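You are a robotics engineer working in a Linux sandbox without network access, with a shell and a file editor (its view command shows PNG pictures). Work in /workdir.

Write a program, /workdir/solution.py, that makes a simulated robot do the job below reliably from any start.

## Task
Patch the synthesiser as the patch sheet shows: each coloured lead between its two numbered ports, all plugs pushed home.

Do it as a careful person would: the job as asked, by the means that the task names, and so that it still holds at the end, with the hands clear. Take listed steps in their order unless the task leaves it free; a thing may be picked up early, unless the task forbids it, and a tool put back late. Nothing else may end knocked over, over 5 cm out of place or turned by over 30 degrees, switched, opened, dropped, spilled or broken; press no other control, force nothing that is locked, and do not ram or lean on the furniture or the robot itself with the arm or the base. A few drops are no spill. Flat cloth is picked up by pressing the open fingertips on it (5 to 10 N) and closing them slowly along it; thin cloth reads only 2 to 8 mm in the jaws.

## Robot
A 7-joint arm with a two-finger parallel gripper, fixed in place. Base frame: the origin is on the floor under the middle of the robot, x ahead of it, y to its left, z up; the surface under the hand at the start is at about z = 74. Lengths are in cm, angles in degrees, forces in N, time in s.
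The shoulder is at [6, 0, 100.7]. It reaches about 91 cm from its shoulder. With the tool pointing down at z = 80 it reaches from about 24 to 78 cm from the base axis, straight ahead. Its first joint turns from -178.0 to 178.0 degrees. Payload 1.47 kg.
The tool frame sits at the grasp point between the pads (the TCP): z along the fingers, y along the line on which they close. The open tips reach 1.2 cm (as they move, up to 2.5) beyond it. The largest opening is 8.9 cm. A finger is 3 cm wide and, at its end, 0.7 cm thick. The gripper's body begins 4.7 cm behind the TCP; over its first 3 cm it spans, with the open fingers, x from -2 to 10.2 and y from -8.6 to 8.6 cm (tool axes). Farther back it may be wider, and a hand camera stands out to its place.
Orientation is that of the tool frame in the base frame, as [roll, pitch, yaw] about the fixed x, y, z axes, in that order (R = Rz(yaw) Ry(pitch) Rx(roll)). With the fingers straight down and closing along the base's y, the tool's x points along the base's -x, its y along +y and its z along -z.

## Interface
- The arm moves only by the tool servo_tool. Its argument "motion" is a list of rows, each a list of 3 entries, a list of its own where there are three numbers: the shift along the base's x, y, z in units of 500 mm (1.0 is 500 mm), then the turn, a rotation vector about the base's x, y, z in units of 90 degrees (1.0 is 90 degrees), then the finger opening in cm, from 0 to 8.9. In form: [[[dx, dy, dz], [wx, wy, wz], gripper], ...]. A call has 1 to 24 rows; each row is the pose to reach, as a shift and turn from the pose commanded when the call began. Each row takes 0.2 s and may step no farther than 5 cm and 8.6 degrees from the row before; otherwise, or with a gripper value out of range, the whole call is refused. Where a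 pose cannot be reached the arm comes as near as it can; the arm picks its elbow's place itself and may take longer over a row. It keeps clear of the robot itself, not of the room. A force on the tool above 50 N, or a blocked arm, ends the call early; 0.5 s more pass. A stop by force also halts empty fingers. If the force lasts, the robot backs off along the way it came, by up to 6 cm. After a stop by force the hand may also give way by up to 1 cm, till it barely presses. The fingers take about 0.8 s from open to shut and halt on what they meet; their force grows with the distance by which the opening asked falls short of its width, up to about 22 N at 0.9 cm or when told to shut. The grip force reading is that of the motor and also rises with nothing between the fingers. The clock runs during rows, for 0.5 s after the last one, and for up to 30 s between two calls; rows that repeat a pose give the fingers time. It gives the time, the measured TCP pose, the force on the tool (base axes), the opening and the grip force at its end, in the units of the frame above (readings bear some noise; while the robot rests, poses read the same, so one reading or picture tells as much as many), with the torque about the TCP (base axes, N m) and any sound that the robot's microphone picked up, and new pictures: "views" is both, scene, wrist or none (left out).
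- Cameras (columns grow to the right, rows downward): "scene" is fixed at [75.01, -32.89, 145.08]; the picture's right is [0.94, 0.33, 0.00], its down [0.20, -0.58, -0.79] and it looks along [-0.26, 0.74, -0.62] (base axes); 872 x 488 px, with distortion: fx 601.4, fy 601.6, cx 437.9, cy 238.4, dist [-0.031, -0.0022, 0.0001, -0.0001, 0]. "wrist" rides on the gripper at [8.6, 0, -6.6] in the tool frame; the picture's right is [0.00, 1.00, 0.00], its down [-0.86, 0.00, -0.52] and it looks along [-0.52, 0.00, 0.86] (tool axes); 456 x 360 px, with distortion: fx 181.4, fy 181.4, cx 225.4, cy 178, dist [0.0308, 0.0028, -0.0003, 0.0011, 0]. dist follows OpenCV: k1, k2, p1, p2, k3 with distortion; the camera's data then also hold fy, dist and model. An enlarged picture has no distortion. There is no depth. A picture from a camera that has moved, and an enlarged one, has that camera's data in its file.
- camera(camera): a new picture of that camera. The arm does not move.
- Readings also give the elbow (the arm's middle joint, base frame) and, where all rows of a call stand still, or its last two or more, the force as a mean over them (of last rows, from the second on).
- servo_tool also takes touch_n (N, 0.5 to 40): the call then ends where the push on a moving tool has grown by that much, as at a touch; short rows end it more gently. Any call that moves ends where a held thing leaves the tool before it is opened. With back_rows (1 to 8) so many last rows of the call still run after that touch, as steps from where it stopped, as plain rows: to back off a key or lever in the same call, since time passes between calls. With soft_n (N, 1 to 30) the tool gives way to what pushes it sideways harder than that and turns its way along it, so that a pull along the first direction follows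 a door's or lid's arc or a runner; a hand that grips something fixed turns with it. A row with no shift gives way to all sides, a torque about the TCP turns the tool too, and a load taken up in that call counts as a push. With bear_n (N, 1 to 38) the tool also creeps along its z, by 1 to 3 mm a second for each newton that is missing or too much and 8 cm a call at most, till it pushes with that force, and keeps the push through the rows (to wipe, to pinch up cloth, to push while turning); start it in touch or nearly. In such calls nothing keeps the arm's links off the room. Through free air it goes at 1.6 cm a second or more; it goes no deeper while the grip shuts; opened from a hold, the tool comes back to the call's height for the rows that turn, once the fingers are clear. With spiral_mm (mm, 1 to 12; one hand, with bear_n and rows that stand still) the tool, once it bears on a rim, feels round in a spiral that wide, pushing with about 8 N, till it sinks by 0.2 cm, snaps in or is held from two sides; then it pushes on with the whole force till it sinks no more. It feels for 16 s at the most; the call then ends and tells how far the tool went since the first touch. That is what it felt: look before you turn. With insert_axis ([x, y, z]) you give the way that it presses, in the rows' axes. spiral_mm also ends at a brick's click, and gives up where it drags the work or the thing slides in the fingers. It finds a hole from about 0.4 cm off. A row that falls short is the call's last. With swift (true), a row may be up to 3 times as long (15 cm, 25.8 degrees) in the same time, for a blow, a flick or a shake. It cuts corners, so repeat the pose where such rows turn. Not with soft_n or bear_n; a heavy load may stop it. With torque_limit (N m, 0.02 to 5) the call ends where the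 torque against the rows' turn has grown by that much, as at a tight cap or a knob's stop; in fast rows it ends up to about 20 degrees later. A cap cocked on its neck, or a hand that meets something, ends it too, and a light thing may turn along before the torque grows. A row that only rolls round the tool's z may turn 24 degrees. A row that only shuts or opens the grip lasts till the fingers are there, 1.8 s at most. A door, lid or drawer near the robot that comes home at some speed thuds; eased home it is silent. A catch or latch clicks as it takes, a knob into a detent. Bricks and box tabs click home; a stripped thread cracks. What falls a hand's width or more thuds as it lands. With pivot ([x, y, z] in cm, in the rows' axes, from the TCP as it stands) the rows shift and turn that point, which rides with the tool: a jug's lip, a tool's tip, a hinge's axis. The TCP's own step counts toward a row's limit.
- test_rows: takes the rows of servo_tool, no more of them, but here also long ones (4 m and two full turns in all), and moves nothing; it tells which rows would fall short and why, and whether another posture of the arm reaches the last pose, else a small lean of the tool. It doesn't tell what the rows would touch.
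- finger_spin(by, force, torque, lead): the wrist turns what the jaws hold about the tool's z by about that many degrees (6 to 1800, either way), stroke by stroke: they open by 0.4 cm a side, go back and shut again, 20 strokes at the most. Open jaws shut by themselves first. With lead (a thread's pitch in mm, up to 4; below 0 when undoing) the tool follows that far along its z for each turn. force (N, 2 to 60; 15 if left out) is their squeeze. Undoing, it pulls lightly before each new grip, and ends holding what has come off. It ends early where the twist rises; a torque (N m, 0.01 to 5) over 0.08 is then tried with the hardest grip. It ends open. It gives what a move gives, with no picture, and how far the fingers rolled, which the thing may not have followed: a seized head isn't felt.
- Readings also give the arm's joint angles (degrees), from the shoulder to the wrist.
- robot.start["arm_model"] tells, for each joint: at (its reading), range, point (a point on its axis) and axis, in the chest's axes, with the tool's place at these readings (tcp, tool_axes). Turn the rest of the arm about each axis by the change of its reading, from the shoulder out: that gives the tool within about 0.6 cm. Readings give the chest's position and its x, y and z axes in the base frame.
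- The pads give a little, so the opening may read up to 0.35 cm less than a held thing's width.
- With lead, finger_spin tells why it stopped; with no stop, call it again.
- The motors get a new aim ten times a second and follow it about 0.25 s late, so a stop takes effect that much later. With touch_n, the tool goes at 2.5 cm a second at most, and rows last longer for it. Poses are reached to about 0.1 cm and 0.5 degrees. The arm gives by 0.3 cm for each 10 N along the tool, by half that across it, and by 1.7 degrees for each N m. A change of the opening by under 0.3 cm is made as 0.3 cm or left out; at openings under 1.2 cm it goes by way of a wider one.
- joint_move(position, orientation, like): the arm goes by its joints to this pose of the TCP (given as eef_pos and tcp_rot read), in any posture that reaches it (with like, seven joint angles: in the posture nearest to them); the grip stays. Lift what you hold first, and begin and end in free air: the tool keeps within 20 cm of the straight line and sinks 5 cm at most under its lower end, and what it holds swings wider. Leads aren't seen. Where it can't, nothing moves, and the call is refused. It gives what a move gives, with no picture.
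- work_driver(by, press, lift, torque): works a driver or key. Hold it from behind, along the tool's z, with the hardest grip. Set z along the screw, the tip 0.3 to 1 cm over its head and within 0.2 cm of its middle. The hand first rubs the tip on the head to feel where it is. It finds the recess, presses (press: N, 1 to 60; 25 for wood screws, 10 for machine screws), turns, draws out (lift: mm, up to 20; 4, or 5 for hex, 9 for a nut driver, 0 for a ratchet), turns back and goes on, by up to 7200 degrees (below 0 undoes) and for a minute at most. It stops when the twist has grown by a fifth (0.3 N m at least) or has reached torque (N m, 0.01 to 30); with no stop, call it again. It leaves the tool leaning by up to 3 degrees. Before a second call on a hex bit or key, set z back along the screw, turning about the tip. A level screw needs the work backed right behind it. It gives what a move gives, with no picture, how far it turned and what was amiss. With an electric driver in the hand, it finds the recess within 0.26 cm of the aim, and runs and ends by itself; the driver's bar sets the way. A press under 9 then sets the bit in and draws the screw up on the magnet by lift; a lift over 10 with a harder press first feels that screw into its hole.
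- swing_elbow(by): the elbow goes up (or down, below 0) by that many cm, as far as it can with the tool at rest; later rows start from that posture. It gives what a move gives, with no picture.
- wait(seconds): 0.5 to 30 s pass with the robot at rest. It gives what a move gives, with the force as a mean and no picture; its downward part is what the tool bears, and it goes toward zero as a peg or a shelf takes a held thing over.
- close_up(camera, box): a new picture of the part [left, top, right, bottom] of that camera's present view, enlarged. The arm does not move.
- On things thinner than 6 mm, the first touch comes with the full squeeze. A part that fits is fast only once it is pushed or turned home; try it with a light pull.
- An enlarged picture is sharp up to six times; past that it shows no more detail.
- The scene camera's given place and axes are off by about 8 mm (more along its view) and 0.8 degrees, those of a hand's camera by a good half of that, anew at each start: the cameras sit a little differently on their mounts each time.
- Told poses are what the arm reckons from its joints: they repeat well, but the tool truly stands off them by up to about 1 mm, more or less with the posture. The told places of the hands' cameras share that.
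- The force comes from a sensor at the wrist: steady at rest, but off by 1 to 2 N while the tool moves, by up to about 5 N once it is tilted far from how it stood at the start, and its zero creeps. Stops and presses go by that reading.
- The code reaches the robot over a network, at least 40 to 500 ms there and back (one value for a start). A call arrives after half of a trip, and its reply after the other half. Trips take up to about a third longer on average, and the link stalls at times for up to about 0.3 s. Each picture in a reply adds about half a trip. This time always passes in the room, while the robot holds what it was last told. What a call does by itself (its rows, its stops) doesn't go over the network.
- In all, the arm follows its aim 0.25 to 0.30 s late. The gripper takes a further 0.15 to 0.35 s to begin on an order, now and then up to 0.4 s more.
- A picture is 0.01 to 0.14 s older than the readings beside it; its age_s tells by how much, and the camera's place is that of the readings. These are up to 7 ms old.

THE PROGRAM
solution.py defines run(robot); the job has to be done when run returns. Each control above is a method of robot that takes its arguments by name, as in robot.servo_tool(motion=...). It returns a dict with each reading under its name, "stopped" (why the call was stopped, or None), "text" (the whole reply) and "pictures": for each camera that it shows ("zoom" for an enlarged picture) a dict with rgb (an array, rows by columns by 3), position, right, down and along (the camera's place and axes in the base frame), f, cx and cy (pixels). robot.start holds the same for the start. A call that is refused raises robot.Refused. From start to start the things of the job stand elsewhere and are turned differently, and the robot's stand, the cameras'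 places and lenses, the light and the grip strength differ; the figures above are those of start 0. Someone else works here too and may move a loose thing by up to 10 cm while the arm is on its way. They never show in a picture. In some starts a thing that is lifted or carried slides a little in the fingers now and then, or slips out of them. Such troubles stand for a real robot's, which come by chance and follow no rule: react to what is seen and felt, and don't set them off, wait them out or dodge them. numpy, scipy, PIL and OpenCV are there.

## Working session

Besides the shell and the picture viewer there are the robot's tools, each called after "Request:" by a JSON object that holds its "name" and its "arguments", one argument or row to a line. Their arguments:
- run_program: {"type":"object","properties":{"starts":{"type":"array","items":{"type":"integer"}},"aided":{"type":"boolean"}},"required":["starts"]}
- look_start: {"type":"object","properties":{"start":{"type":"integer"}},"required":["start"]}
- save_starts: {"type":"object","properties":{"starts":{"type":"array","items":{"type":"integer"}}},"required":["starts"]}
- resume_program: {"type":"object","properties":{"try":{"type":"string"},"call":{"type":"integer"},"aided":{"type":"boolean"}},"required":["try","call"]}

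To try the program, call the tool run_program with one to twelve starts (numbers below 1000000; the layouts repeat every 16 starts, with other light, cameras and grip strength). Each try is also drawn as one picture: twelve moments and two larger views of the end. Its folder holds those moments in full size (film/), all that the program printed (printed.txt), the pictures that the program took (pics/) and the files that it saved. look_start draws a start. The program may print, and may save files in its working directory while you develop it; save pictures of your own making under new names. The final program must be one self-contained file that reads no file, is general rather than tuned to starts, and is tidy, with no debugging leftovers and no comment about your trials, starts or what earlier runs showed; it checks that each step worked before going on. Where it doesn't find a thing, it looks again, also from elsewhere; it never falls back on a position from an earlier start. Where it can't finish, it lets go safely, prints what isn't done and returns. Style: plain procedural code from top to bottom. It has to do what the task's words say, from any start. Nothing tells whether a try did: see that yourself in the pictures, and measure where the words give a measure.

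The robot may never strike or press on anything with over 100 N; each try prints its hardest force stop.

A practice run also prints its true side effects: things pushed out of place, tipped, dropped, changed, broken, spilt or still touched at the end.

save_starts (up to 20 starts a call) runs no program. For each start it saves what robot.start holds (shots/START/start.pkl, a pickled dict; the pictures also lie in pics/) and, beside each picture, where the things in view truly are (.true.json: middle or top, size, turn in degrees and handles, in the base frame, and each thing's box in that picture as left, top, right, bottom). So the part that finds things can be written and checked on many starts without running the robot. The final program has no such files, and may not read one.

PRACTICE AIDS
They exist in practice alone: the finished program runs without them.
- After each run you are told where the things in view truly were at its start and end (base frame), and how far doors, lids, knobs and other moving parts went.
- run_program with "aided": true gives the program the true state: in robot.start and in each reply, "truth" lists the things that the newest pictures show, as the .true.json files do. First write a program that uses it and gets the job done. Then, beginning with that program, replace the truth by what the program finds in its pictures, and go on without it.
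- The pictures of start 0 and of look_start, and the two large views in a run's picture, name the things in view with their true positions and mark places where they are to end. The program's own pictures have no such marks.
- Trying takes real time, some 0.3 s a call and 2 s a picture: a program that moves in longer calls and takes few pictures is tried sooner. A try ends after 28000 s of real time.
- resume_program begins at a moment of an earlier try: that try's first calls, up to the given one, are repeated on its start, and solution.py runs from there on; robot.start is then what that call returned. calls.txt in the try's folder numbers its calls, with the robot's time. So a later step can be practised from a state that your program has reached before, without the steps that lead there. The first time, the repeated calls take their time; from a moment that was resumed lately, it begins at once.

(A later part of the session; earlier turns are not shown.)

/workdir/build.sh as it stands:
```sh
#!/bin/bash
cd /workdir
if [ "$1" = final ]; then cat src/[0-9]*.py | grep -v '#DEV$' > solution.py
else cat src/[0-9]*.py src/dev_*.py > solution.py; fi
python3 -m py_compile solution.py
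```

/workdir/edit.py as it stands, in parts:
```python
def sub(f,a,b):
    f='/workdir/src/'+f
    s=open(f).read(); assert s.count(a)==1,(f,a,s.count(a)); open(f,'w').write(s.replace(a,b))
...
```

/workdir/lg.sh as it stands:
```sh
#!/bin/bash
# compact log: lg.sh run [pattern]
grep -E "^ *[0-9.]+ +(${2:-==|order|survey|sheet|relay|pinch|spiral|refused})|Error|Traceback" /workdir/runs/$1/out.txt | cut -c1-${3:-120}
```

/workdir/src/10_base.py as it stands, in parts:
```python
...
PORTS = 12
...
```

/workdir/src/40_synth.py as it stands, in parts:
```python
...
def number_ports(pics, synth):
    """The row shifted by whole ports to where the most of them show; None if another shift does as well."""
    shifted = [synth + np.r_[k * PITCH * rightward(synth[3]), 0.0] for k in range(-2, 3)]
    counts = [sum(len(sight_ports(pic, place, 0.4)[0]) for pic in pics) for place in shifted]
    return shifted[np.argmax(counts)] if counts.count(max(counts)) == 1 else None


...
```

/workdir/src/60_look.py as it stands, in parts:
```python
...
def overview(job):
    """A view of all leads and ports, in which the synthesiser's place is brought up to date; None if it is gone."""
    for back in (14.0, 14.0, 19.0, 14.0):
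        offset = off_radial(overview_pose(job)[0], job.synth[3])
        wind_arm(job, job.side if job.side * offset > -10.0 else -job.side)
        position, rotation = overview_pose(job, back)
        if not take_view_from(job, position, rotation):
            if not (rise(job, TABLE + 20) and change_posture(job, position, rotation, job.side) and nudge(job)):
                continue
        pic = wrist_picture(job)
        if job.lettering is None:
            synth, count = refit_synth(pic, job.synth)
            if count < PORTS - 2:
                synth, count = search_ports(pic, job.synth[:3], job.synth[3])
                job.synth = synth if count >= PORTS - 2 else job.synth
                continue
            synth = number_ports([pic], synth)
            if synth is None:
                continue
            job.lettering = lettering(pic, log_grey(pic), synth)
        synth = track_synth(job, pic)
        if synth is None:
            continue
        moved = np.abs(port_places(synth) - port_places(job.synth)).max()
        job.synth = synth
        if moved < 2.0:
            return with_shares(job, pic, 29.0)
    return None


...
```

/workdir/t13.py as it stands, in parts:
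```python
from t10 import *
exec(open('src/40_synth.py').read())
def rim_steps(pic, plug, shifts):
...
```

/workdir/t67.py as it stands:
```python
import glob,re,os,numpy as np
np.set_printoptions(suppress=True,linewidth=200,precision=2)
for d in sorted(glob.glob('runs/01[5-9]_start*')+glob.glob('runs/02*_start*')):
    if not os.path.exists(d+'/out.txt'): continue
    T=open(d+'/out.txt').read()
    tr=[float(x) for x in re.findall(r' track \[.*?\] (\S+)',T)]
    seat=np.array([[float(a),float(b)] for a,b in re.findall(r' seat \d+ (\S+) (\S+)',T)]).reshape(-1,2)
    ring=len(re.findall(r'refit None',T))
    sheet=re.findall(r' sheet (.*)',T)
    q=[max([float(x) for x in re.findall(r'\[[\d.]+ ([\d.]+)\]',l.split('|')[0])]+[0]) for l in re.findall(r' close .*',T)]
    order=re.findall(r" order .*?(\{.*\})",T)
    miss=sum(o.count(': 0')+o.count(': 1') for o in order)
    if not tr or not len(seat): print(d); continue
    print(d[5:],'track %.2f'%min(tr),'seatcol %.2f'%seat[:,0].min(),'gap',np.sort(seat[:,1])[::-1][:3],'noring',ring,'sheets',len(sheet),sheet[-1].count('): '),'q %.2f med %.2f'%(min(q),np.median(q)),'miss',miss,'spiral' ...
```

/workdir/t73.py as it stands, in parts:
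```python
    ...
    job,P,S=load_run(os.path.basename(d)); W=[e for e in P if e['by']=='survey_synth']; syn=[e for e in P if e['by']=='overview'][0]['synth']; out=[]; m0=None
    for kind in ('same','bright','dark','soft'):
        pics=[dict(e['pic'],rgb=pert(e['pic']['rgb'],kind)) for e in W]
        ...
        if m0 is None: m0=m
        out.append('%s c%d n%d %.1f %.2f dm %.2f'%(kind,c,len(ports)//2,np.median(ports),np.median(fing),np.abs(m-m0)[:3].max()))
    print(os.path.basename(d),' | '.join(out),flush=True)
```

```bash
cd /workdir && cat > /tmp/e.py <<'E'
from edit import *
sub('40_synth.py','for k in range(-2, 3)]','for k in range(-4, 5)]')
sub('60_look.py','''                job.synth = synth if count >= PORTS - 2 else job.synth
''','''                if count >= PORTS - 2:
                    job.synth = np.r_[synth[:2], job.synth[2], synth[3]]
''')
E
PYTHONPATH=. python3 /tmp/e.py; export OMP_NUM_THREADS=1 OPENBLAS_NUM_THREADS=1; sed -i "s/for kind in ('same','bright','dark','soft')/for kind in ('same','dark')/; s/out.append('%s c%d n%d %.1f %.2f dm %.2f'%(kind,c,/out.append('%s d%.1f c%d n%d %.1f %.2f dm %.2f'%(kind,np.linalg.norm(s[:3]-syn[:3]),c,/" t73.py; python3 t73.py 0 > /tmp/a.txt 2>&1 & python3 t73.py 1 > /tmp/b.txt 2>&1; wait; cat /tmp/a.txt /tmp/b.txt; ./build.sh final && python3 lint.py; ./build.sh; rm -rf src_018; cp -r src src_018
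```

```text
017_start161 same d0.2 c12 n45 3.2 0.29 dm 0.00 | dark d0.1 c12 n47 3.4 0.35 dm 0.14
017_start172 same d0.0 c12 n83 0.7 0.28 dm 0.00 | dark d0.0 c12 n83 0.8 0.28 dm 0.02
017_start174 same d0.0 c10 n86 0.8 0.29 dm 0.00 | dark d0.0 c10 n86 0.8 0.31 dm 0.00
016_start168 same d0.1 c12 n83 0.9 0.28 dm 0.00 | dark d0.1 c12 n83 1.0 0.31 dm 0.02
017_start170 same d0.1 c12 n84 0.8 0.28 dm 0.00 | dark d0.0 c12 n84 0.8 0.29 dm 0.01
017_start173 same d0.0 c11 n87 0.9 0.33 dm 0.00 | dark d0.0 c11 n87 0.8 0.38 dm 0.01
016_start160 same d0.1 c11 n86 0.6 0.18 dm 0.00 | dark d0.1 c11 n86 0.6 0.19 dm 0.01
016_start175 same d0.2 c12 n87 1.0 0.30 dm 0.00 | dark d0.2 c12 n87 1.0 0.30 dm 0.04
unused top: ['run']
1430 lines; end: 's are patched and all plugs are home.")\n'
```

Request:
{"name": "run_program", "arguments": {
  "starts": [170,202,207,206,194,193],
  "aided": false
}}

```text
start 170: the program ran to its end; ended at 1286 s after 795 calls; force stops 0; side effects: none; picture: runs/018_start170/film.png
truly, at the start (base frame, cm): orange synth lead middle [39.3, 20.6, 74.7]; orange synth plug middle [45.6, 12.1, 74.9], turned 46.0 degrees; orange synth plug middle [48.1, 14.8, 74.9], turned 46.0 degrees; white synth lead middle [44.4, 26.0, 74.7]; white synth plug middle [50.7, 17.5, 74.9], turned 46.0 degrees; white synth plug middle [53.2, 20.2, 74.9], turned 46.0 degrees; blue synth lead middle [49.5, 31.4, 74.7]; blue synth plug middle [55.8, 22.9, 74.9], turned 46.0 degrees; blue synth plug middle [58.3, 25.5, 74.9], turned 46.0 degrees; pink synth lead middle [54.6, 36.7, 74.7]; pink synth plug middle [60.9, 28.2, 74.9], turned 46.0 degrees; pink synth plug middle [63.4, 30.9, 74.9], turned 46.0 degrees; purple synth lead middle [59.7,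 42.1, 74.7]; purple synth plug middle [66.0, 33.6, 74.9], turned 46.0 degrees; purple synth plug middle [68.5, 36.3, 74.9], turned 46.0 degrees; lead board middle [51.5, 29.5, 74.2], turned 46.0 degrees
truly, at the end (base frame, cm): orange synth lead middle [59.7, 22.9, 76.6]; orange synth plug middle [65.1, 14.6, 77.6], turned 55.0 degrees; orange synth plug middle [72.2, 24.7, 77.6], turned 56.0 degrees; white synth lead middle [52.2, 14.0, 75.9]; white synth plug middle [59.8, 7.0, 77.6], turned 55.0 degrees; white synth plug middle [61.6, 9.5, 77.6], turned 55.0 degrees; blue synth lead middle [63.9, 28.2, 77.5]; blue synth plug middle [70.4, 22.2, 77.6], turned 55.0 degrees; blue synth plug middle [75.8, 29.8, 77.6], turned 56.0 degrees; pink synth lead middle [58.9, 21.2, 76.0]; pink synth plug middle [63.3, 12.0, 77.6], turned 55.0 degrees; pink synth plug middle [66.9, 17.1, 77.6], turned 55.0 degrees; purple synth lead middle [57.9, 18.8, 77.5]; purple synth plug middle [68.7, 19.7, 77.6], turned 55.0 degrees; purple synth plug middle [58.0, 4.4, 77.6], turned 54.0 degrees; patchable synthesiser middle [74.4, 13.8, 77.9], turned -125.0 degrees
All leads are patched and all plugs are home.

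start 202: the program ran to its end; ended at 1189 s after 665 calls; force stops 0; side effects: none; picture: runs/018_start202/film.png
truly, at the start (base frame, cm): orange synth lead middle [39.3, 20.6, 74.7]; orange synth plug middle [45.6, 12.1, 74.9], turned 46.0 degrees; orange synth plug middle [48.1, 14.8, 74.9], turned 46.0 degrees; white synth lead middle [44.4, 26.0, 74.7]; white synth plug middle [50.7, 17.5, 74.9], turned 46.0 degrees; white synth plug middle [53.2, 20.2, 74.9], turned 46.0 degrees; blue synth lead middle [49.5, 31.4, 74.7]; blue synth plug middle [55.8, 22.9, 74.9], turned 46.0 degrees; blue synth plug middle [58.3, 25.5, 74.9], turned 46.0 degrees; pink synth lead middle [54.6, 36.7, 74.7]; pink synth plug middle [60.9, 28.2, 74.9], turned 46.0 degrees; pink synth plug middle [63.4, 30.9, 74.9], turned 46.0 degrees; purple synth lead middle [59.7, 42.1, 74.7]; purple synth plug middle [66.0, 33.6, 74.9], turned 46.0 degrees; purple synth plug middle [68.5, 36.3, 74.9], turned 46.0 degrees; lead board middle [51.5, 29.5, 74.2], turned 46.0 degrees
truly, at the end (base frame, cm): orange synth lead middle [59.8, 23.6, 76.0]; orange synth plug middle [65.2, 14.3, 77.6], turned 57.0 degrees; orange synth plug middle [72.0, 24.6, 77.6], turned 57.0 degrees; white synth lead middle [52.4, 13.3, 76.0]; white synth plug middle [60.2, 6.5, 77.6], turned 57.0 degrees; white synth plug middle [61.8, 9.1, 77.6], turned 57.0 degrees; blue synth lead middle [64.1, 27.9, 77.2]; blue synth plug middle [70.3, 22.1, 77.6], turned 57.0 degrees; blue synth plug middle [75.4, 29.8, 77.6], turned 58.0 degrees; pink synth lead middle [59.4, 21.5, 75.6]; pink synth plug middle [63.5, 11.7, 77.6], turned 57.0 degrees; pink synth plug middle [66.9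, 16.9, 77.6], turned 57.0 degrees; purple synth lead middle [58.5, 18.1, 77.4]; purple synth plug middle [68.6, 19.5, 77.6], turned 57.0 degrees; purple synth plug middle [58.5, 3.9, 77.6], turned 56.0 degrees; patchable synthesiser middle [74.6, 13.7, 77.9], turned -123.0 degrees
All leads are patched and all plugs are home.

start 207: the program ran to its end; ended at 1113 s after 764 calls; force stops 0; side effects: none; picture: runs/018_start207/film.png
truly, at the start (base frame, cm): orange synth lead middle [33.5, 32.3, 74.7]; orange synth plug middle [43.9, 30.8, 74.9], turned 92.0 degrees; orange synth plug middle [43.7, 34.4, 74.9], turned 92.0 degrees; white synth lead middle [33.2, 39.6, 74.7]; white synth plug middle [43.6, 38.2, 74.9], turned 92.0 degrees; white synth plug middle [43.5, 41.8, 74.9], turned 92.0 degrees; blue synth lead middle [33.0, 47.1, 74.7]; blue synth plug middle [43.4, 45.5, 74.9], turned 92.0 degrees; blue synth plug middle [43.3, 49.2, 74.9], turned 92.0 degrees; pink synth lead middle [32.7, 54.5, 74.7]; pink synth plug middle [43.1, 52.9, 74.9], turned 92.0 degrees; pink synth plug middle [43.0, 56.6, 74.9], turned 92.0 degrees; purple synth lead middle [32.5, 61.9, 74.7]; purple synth plug middle [42.9, 60.3, 74.9], turned 92.0 degrees; purple synth plug middle [42.8, 64.0, 74.9], turned 92.0 degrees; lead board middle [35.6, 47.1, 74.2], turned 92.0 degrees
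truly, at the end (base frame, cm): orange synth lead middle [40.6, 51.7, 76.6]; orange synth plug middle [48.9, 45.5, 77.6], turned 92.0 degrees; orange synth plug middle [48.4, 57.9, 77.6], turned -87.0 degrees; white synth lead middle [39.3, 39.1, 76.0]; white synth plug middle [49.3, 36.2, 77.6], turned 92.0 degrees; white synth plug middle [49.2, 39.3, 77.6], turned 92.0 degrees; blue synth lead middle [41.0, 54.8, 76.0]; blue synth plug middle [48.6, 54.8, 77.6], turned 92.0 degrees; blue synth plug middle [48.2, 64.1, 77.6], turned 92.0 degrees; pink synth lead middle [38.8, 45.3, 75.7]; pink synth plug middle [49.1, 42.4, 77.6], turned 92.0 degrees; pink synth plug middle [48.8, 48.6, 77.6], turned 92.0 degrees; purple synth lead middle [41.3, 44.5, 76.6]; purple synth plug middle [48.7, 51.7, 77.6], turned 92.0 degrees; purple synth plug middle [49.4, 33.2, 77.6], turned 91.0 degrees; patchable synthesiser middle [56.9, 50.5, 77.9], turned -88.0 degrees
All leads are patched and all plugs are home.

start 206: the program ran to its end; ended at 935 s after 583 calls; force stops 0; side effects: none; picture: runs/018_start206/film.png
truly, at the start (base frame, cm): orange synth lead middle [60.9, 5.3, 74.7]; orange synth plug middle [69.5, 11.3, 74.9], turned 135.0 degrees; orange synth plug middle [66.9, 14.0, 74.9], turned 135.0 degrees; white synth lead middle [55.7, 10.5, 74.7]; white synth plug middle [64.3, 16.6, 74.9], turned 135.0 degrees; white synth plug middle [61.7, 19.2, 74.9], turned 135.0 degrees; blue synth lead middle [50.4, 15.8, 74.7]; blue synth plug middle [59.1, 21.8, 74.9], turned 135.0 degrees; blue synth plug middle [56.5, 24.4, 74.9], turned 135.0 degrees; pink synth lead middle [45.2, 21.0, 74.7]; pink synth plug middle [53.8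, 27.0, 74.9], turned 135.0 degrees; pink synth plug middle [51.2, 29.7, 74.9], turned 135.0 degrees; purple synth lead middle [40.0, 26.3, 74.7]; purple synth plug middle [48.6, 32.3, 74.9], turned 135.0 degrees; purple synth plug middle [46.0, 34.9, 74.9], turned 135.0 degrees; lead board middle [52.3, 17.7, 74.2], turned 135.0 degrees
truly, at the end (base frame, cm): orange synth lead middle [56.1, 26.0, 76.7]; orange synth plug middle [64.4, 25.4, 77.6], turned 127.0 degrees; orange synth plug middle [56.9, 35.3, 77.6], turned -53.0 degrees; white synth lead middle [60.4, 14.3, 75.8]; white synth plug middle [70.0, 18.0, 77.6], turned 127.0 degrees; white synth plug middle [68.1, 20.5, 77.6], turned 127.0 degrees; blue synth lead middle [52.0, 28.5, 75.8]; blue synth plug middle [58.8, 32.8, 77.6], turned 127.0 degrees; blue synth plug middle [53.2, 40.2, 77.6], turned 127.0 degrees; pink synth lead middle [55.9, 20.1, 75.7]; pink synth plug middle [66.2, 22.9, 77.6], turned 127.0 degrees; pink synth plug middle [62.5, 27.9, 77.6], turned 127.0 degrees; purple synth lead middle [58.6, 17.7, 76.4]; purple synth plug middle [71.8, 15.5, 77.6], turned 127.0 degrees; purple synth plug middle [60.6, 30.4, 77.6], turned 127.0 degrees; patchable synthesiser middle [68.0, 34.0, 77.9], turned -53.0 degrees
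All leads are patched and all plugs are home.

start 194: the program ran to its end; ended at 994 s after 615 calls; force stops 0; side effects: none; picture: runs/018_start194/film.png
truly, at the start (base frame, cm): orange synth lead middle [56.5, 11.4, 74.7]; orange synth plug middle [65.2, 17.3, 74.9], turned 134.0 degrees; orange synth plug middle [62.6, 20.0, 74.9], turned 134.0 degrees; white synth lead middle [51.3, 16.7, 74.7]; white synth plug middle [60.0, 22.6, 74.9], turned 134.0 degrees; white synth plug middle [57.4, 25.3, 74.9], turned 134.0 degrees; blue synth lead middle [46.1, 22.0, 74.7]; blue synth plug middle [54.8, 27.9, 74.9], turned 134.0 degrees; blue synth plug middle [52.2, 30.6, 74.9], turned 134.0 degrees; pink synth lead middle [40.9, 27.3, 74.7]; pink synth plug middle [49.7, 33.2, 74.9], turned 134.0 degrees; pink synth plug middle [47.1, 35.9, 74.9], turned 134.0 degrees; purple synth lead middle [35.8, 32.6, 74.7]; purple synth plug middle [44.5, 38.5, 74.9], turned 134.0 degrees; purple synth plug middle [41.9, 41.2, 74.9], turned 134.0 degrees; lead board middle [48.0, 23.9, 74.2], turned 134.0 degrees
truly, at the end (base frame, cm): orange synth lead middle [52.5, 29.8, 76.3]; orange synth plug middle [53.2, 41.7, 77.6], turned 135.0 degrees; orange synth plug middle [61.8, 32.8, 77.6], turned 135.0 degrees; white synth lead middle [58.2, 24.4, 76.0]; white synth plug middle [68.4, 26.2, 77.6], turned 134.0 degrees; white synth plug middle [66.2, 28.4, 77.6], turned 134.0 degrees; blue synth lead middle [45.9, 34.9, 75.9]; blue synth plug middle [55.3, 39.5, 77.6], turned 135.0 degrees; blue synth plug middle [48.8, 46.1, 77.6], turned 135.0 degrees; pink synth lead middle [52.9, 29.3, 76.0]; pink synth plug middle [64.0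, 30.6, 77.6], turned 134.0 degrees; pink synth plug middle [59.7, 35.1, 77.6], turned 135.0 degrees; purple synth lead middle [57.2, 24.9, 76.2]; purple synth plug middle [70.5, 24.0, 77.6], turned 134.0 degrees; purple synth plug middle [57.5, 37.3, 77.6], turned 135.0 degrees; patchable synthesiser middle [64.4, 41.8, 77.9], turned -45.0 degrees
All leads are patched and all plugs are home.

start 193: the program ran to its end; ended at 957 s after 594 calls; force stops 0; side effects: none; picture: runs/018_start193/film.png
truly, at the start (base frame, cm): orange synth lead middle [60.9, -1.7, 74.7]; orange synth plug middle [69.5, 4.3, 74.9], turned 135.0 degrees; orange synth plug middle [66.9, 6.9, 74.9], turned 135.0 degrees; white synth lead middle [55.7, 3.4, 74.7]; white synth plug middle [64.3, 9.5, 74.9], turned 135.0 degrees; white synth plug middle [61.7, 12.1, 74.9], turned 135.0 degrees; blue synth lead middle [50.4, 8.7, 74.7]; blue synth plug middle [59.1, 14.7, 74.9], turned 135.0 degrees; blue synth plug middle [56.5, 17.4, 74.9], turned 135.0 degrees; pink synth lead middle [45.2, 14.0, 74.7]; pink synth plug middle [53.8, 20.0, 74.9], turned 135.0 degrees; pink synth plug middle [51.2, 22.6, 74.9], turned 135.0 degrees; purple synth lead middle [40.0, 19.2, 74.7]; purple synth plug middle [48.6, 25.2, 74.9], turned 135.0 degrees; purple synth plug middle [46.0, 27.8, 74.9], turned 135.0 degrees; lead board middle [52.3, 10.6, 74.2], turned 135.0 degrees
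truly, at the end (base frame, cm): orange synth lead middle [51.5, 23.6, 76.2]; orange synth plug middle [53.9, 33.7, 77.6], turned 134.0 degrees; orange synth plug middle [62.4, 24.7, 77.6], turned 133.0 degrees; white synth lead middle [60.1, 12.2, 75.9]; white synth plug middle [68.8, 17.9, 77.6], turned 133.0 degrees; white synth plug middle [66.6, 20.2, 77.6], turned 133.0 degrees; blue synth lead middle [46.0, 29.0, 75.9]; blue synth plug middle [49.7, 38.3, 77.6], turned 133.0 degrees; blue synth plug middle [56.0, 31.5, 77.6], turned 133.0 degrees; pink synth lead middle [55.2, 17.5, 75.9]; pink synth plug middle [64.5, 22.5, 77.6], turned 133.0 degrees; pink synth plug middle [60.3, 27.0, 77.6], turned 133.0 degrees; purple synth lead middle [57.7, 16.2, 76.3]; purple synth plug middle [70.9, 15.7, 77.6], turned 133.0 degrees; purple synth plug middle [58.2, 29.2, 77.6], turned 133.0 degrees; patchable synthesiser middle [65.1, 33.7, 77.9], turned -47.0 degrees
All leads are patched and all plugs are home.
```

```bash
cd /workdir && ls runs/018_start202 | head -20; for s in 170 202 207 206 194 193; do echo "--- $s"; ./lg.sh 018_start$s 'survey |==|spiral|twins|refused' 110 | grep -v 'None$'; done; python3 t67.py | tail -6
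```

```text
calls.txt
film
film.png
out.txt
pics
pics.pkl
printed.txt
solution.py
--- 170
  17.6 survey [67.76, 18.81, 77.57, -36.43] [0.15, -0.01, -0.04, 0.19, 0.26, 0.02] 87 0.85 0.27
 298.1 spiral -0.55 [-7.46, -0.28, -0.5]
 786.1 spiral -0.52 [-7.37, 0.17, 1.36]
 887.0 == purple 6 laid aside
1014.1 == purple 12 no clean grip
1069.8 == purple 12 drawn clear
1110.7 == purple 12 no clean grip
1166.5 == purple 12 drawn clear
--- 202
  19.9 survey [67.7, 18.66, 77.49, -36.28] [0.35, 0.26, 0.03, 0.14, -0.13, 0.2] 85 0.78 0.37
 944.2 == purple 6 laid aside
--- 207
  16.3 survey [49.56, 50.29, 77.53, 1.39] [-0.03, -0.29, -0.24, 0.01, -0.06, 0.3] 87 0.89 0.41
 676.5 == orange 4 no clean grip
 727.8 == orange 4 drawn clear
 912.0 == purple 12 not seen
 956.9 == purple 12 no clean grip
1001.8 == purple 12 drawn clear
--- 206
  21.6 survey [62.42, 29.7, 77.56, 36.97] [-0.49, 0.15, 0.17, -0.16, -0.2, 0.14] 86 0.78 0.25
--- 194
  20.9 survey [58.82, 36.25, 77.6, 44.76] [0.11, -0.02, 0.18, -0.15, 0.01, -0.15] 87 0.64 0.29
 887.5 == purple 6 laid aside
--- 193
  20.0 survey [59.66, 28.58, 77.56, 43.39] [0.13, -0.51, 1.67, 0.21, -0.51, 0.11] 88 1.17 0.17
 543.5 spiral -0.30 [-7.56, 0.41, 1.37]
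018_start170 track 0.93 seatcol 0.88 gap [0.01 0.   0.  ] noring 0 sheets 1 1 q 0.85 med 1.00 miss 0 spiral 2
018_start193 track 0.94 seatcol 0.97 gap [0. 0. 0.] noring 0 sheets 1 1 q 0.92 med 0.99 miss 0 spiral 1
018_start194 track 0.95 seatcol 0.95 gap [0. 0. 0.] noring 0 sheets 1 1 q 0.94 med 0.99 miss 0 spiral 0
018_start202 track 0.94 seatcol 0.97 gap [0. 0. 0.] noring 0 sheets 1 1 q 0.89 med 1.00 miss 0 spiral 0
018_start206 track 0.94 seatcol 0.97 gap [0.02 0.   0.  ] noring 0 sheets 1 1 q 0.90 med 0.98 miss 2 spiral 0
018_start207 track 0.94 seatcol 0.98 gap [0. 0. 0.] noring 0 sheets 1 1 q 0.93 med 0.99 miss 2 spiral 0
```

View /workdir/runs/018_start202/film.png

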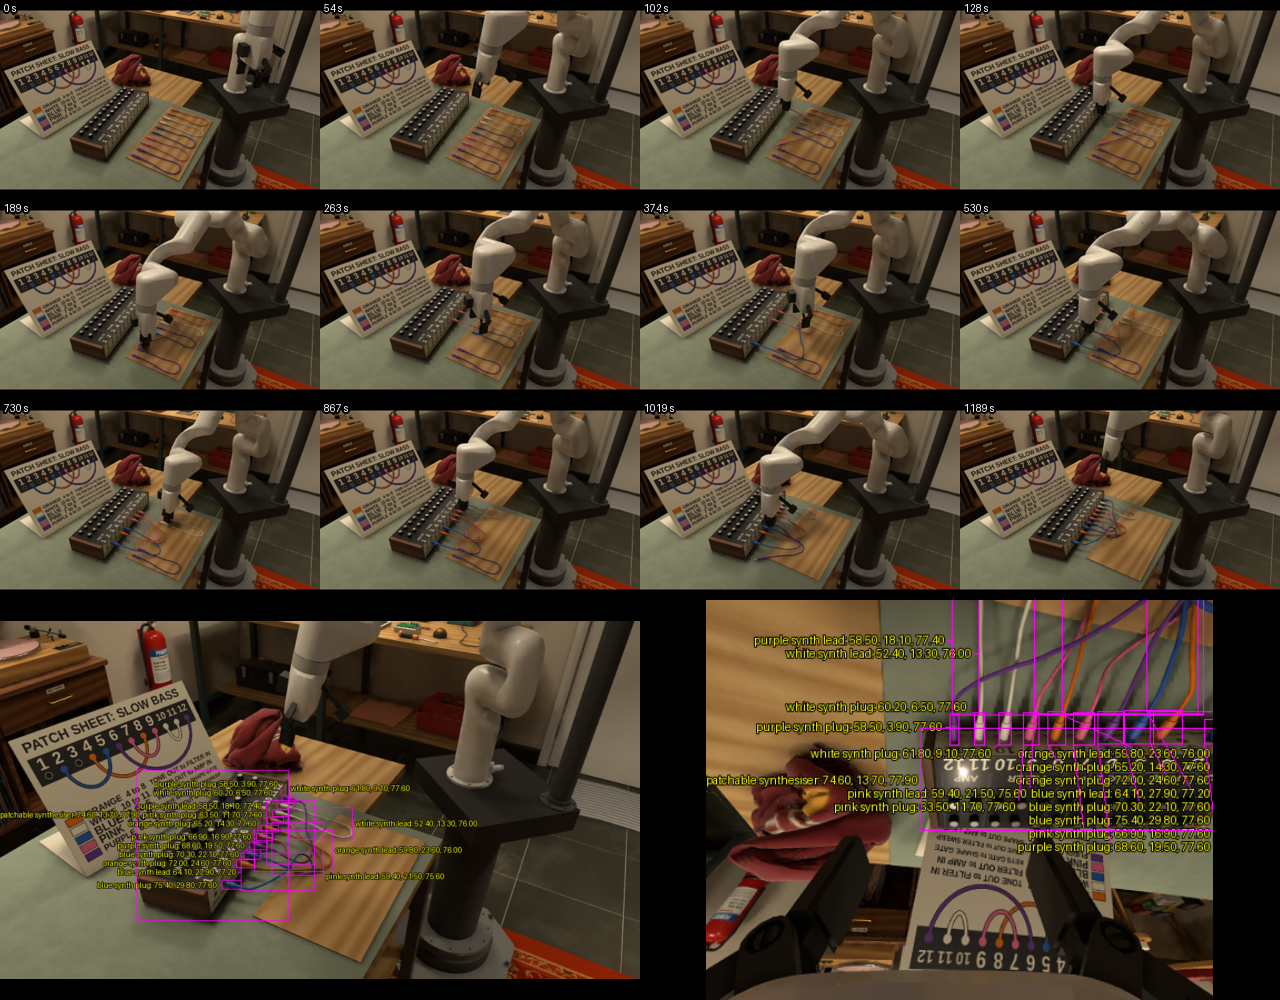

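```bash
cd /workdir && cat > endcheck.py <<'E'
import numpy as np,sys
WANT=dict(o={4,8},w={10,11},b={2,5},k={7,9},u={6,12})
for line in sys.stdin:
    t=line.split()
    if not t: continue
    s=np.array(t[1:4],float); P=np.array(t[4:],float).reshape(-1,2); h=np.radians(s[2]+90)
    a=np.array([np.cos(h),np.sin(h)]); r=np.array([a[1],-a[0]])
    if ((P-s[:2])@a).mean()>0: a,r=-a,-r
    n=(P-s[:2])@r/3.1+6.5; d=(P-s[:2])@a; res=d-np.polyval(np.polyfit(n,d,1),n)
    ok=all(set(np.round(n[2*i:2*i+2]).astype(int))==WANT[c] for i,c in enumerate('owbku'))
    print(t[0],'ports',np.round(n).astype(int).tolist(),'OK' if ok else 'WRONG','off-port %.2f'%(abs(n-np.round(n)).max()*3.1),'depth %.2f worst out %.2f'%(d.mean(),-res.min()))
E
python3 endcheck.py <<'E'
170 74.4 13.8 -125 65.1 14.6 72.2 24.7 59.8 7.0 61.6 9.5 70.4 22.2 75.8 29.8 63.3 12.0 66.9 17.1 68.7 19.7 58.0 4.4
202 74.6 13.7 -123 65.2 14.3 72.0 24.6 60.2 6.5 61.8 9.1 70.3 22.1 75.4 29.8 63.5 11.7 66.9 16.9 68.6 19.5 58.5 3.9
207 56.9 50.5 -88 48.9 45.5 48.4 57.9 49.3 36.2 49.2 39.3 48.6 54.8 48.2 64.1 49.1 42.4 48.8 48.6 48.7 51.7 49.4 33.2
206 68.0 34.0 -53 64.4 25.4 56.9 35.3 70.0 18.0 68.1 20.5 58.8 32.8 53.2 40.2 66.2 22.9 62.5 27.9 71.8 15.5 60.6 30.4
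194 64.4 41.8 -45 53.2 41.7 61.8 32.8 68.4 26.2 66.2 28.4 55.3 39.5 48.8 46.1 64.0 30.6 59.7 35.1 70.5 24.0 57.5 37.3
193 65.1 33.7 -47 53.9 33.7 62.4 24.7 68.8 17.9 66.6 20.2 49.7 38.3 56.0 31.5 64.5 22.5 60.3 27.0 70.9 15.7 58.2 29.2
E
./build.sh final && python3 lint.py; grep -n -i -E 'DEV|note\(|trace\(|stash|LOG\b|open\(|pickle|start [0-9]' solution.py; md5sum solution.py; cp solution.py final_019.py
```

```text
170 ports [8, 4, 11, 10, 5, 2, 9, 7, 6, 12] OK off-port 0.09 depth -8.05 worst out 0.04
202 ports [8, 4, 11, 10, 5, 2, 9, 7, 6, 12] OK off-port 0.07 depth -8.18 worst out 0.03
207 ports [8, 4, 11, 10, 5, 2, 9, 7, 6, 12] OK off-port 0.08 depth -8.14 worst out 0.04
206 ports [8, 4, 11, 10, 5, 2, 9, 7, 12, 6] OK off-port 0.09 depth -8.07 worst out 0.05
194 ports [4, 8, 11, 10, 5, 2, 9, 7, 12, 6] OK off-port 0.16 depth -8.12 worst out 0.06
193 ports [4, 8, 11, 10, 2, 5, 9, 7, 12, 6] OK off-port 0.14 depth -8.11 worst out 0.05
unused top: ['run']
1430 lines; end: 's are patched and all plugs are home.")\n'
149:    return np.log(pic["rgb"].astype(np.float32).mean(2) + 8)
154:    logs = np.log(np.asarray(rgb, np.float32) + 4)
627:    grey = np.log(rgb.mean(2) + 4)
850:    steps, glare = np.log((inside + 8) / (outside + 8)), np.clip((inside.max(2) - 200) / 40, 0, 1)
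6646fb14298b24c0565046c8399f8113  solution.py
```

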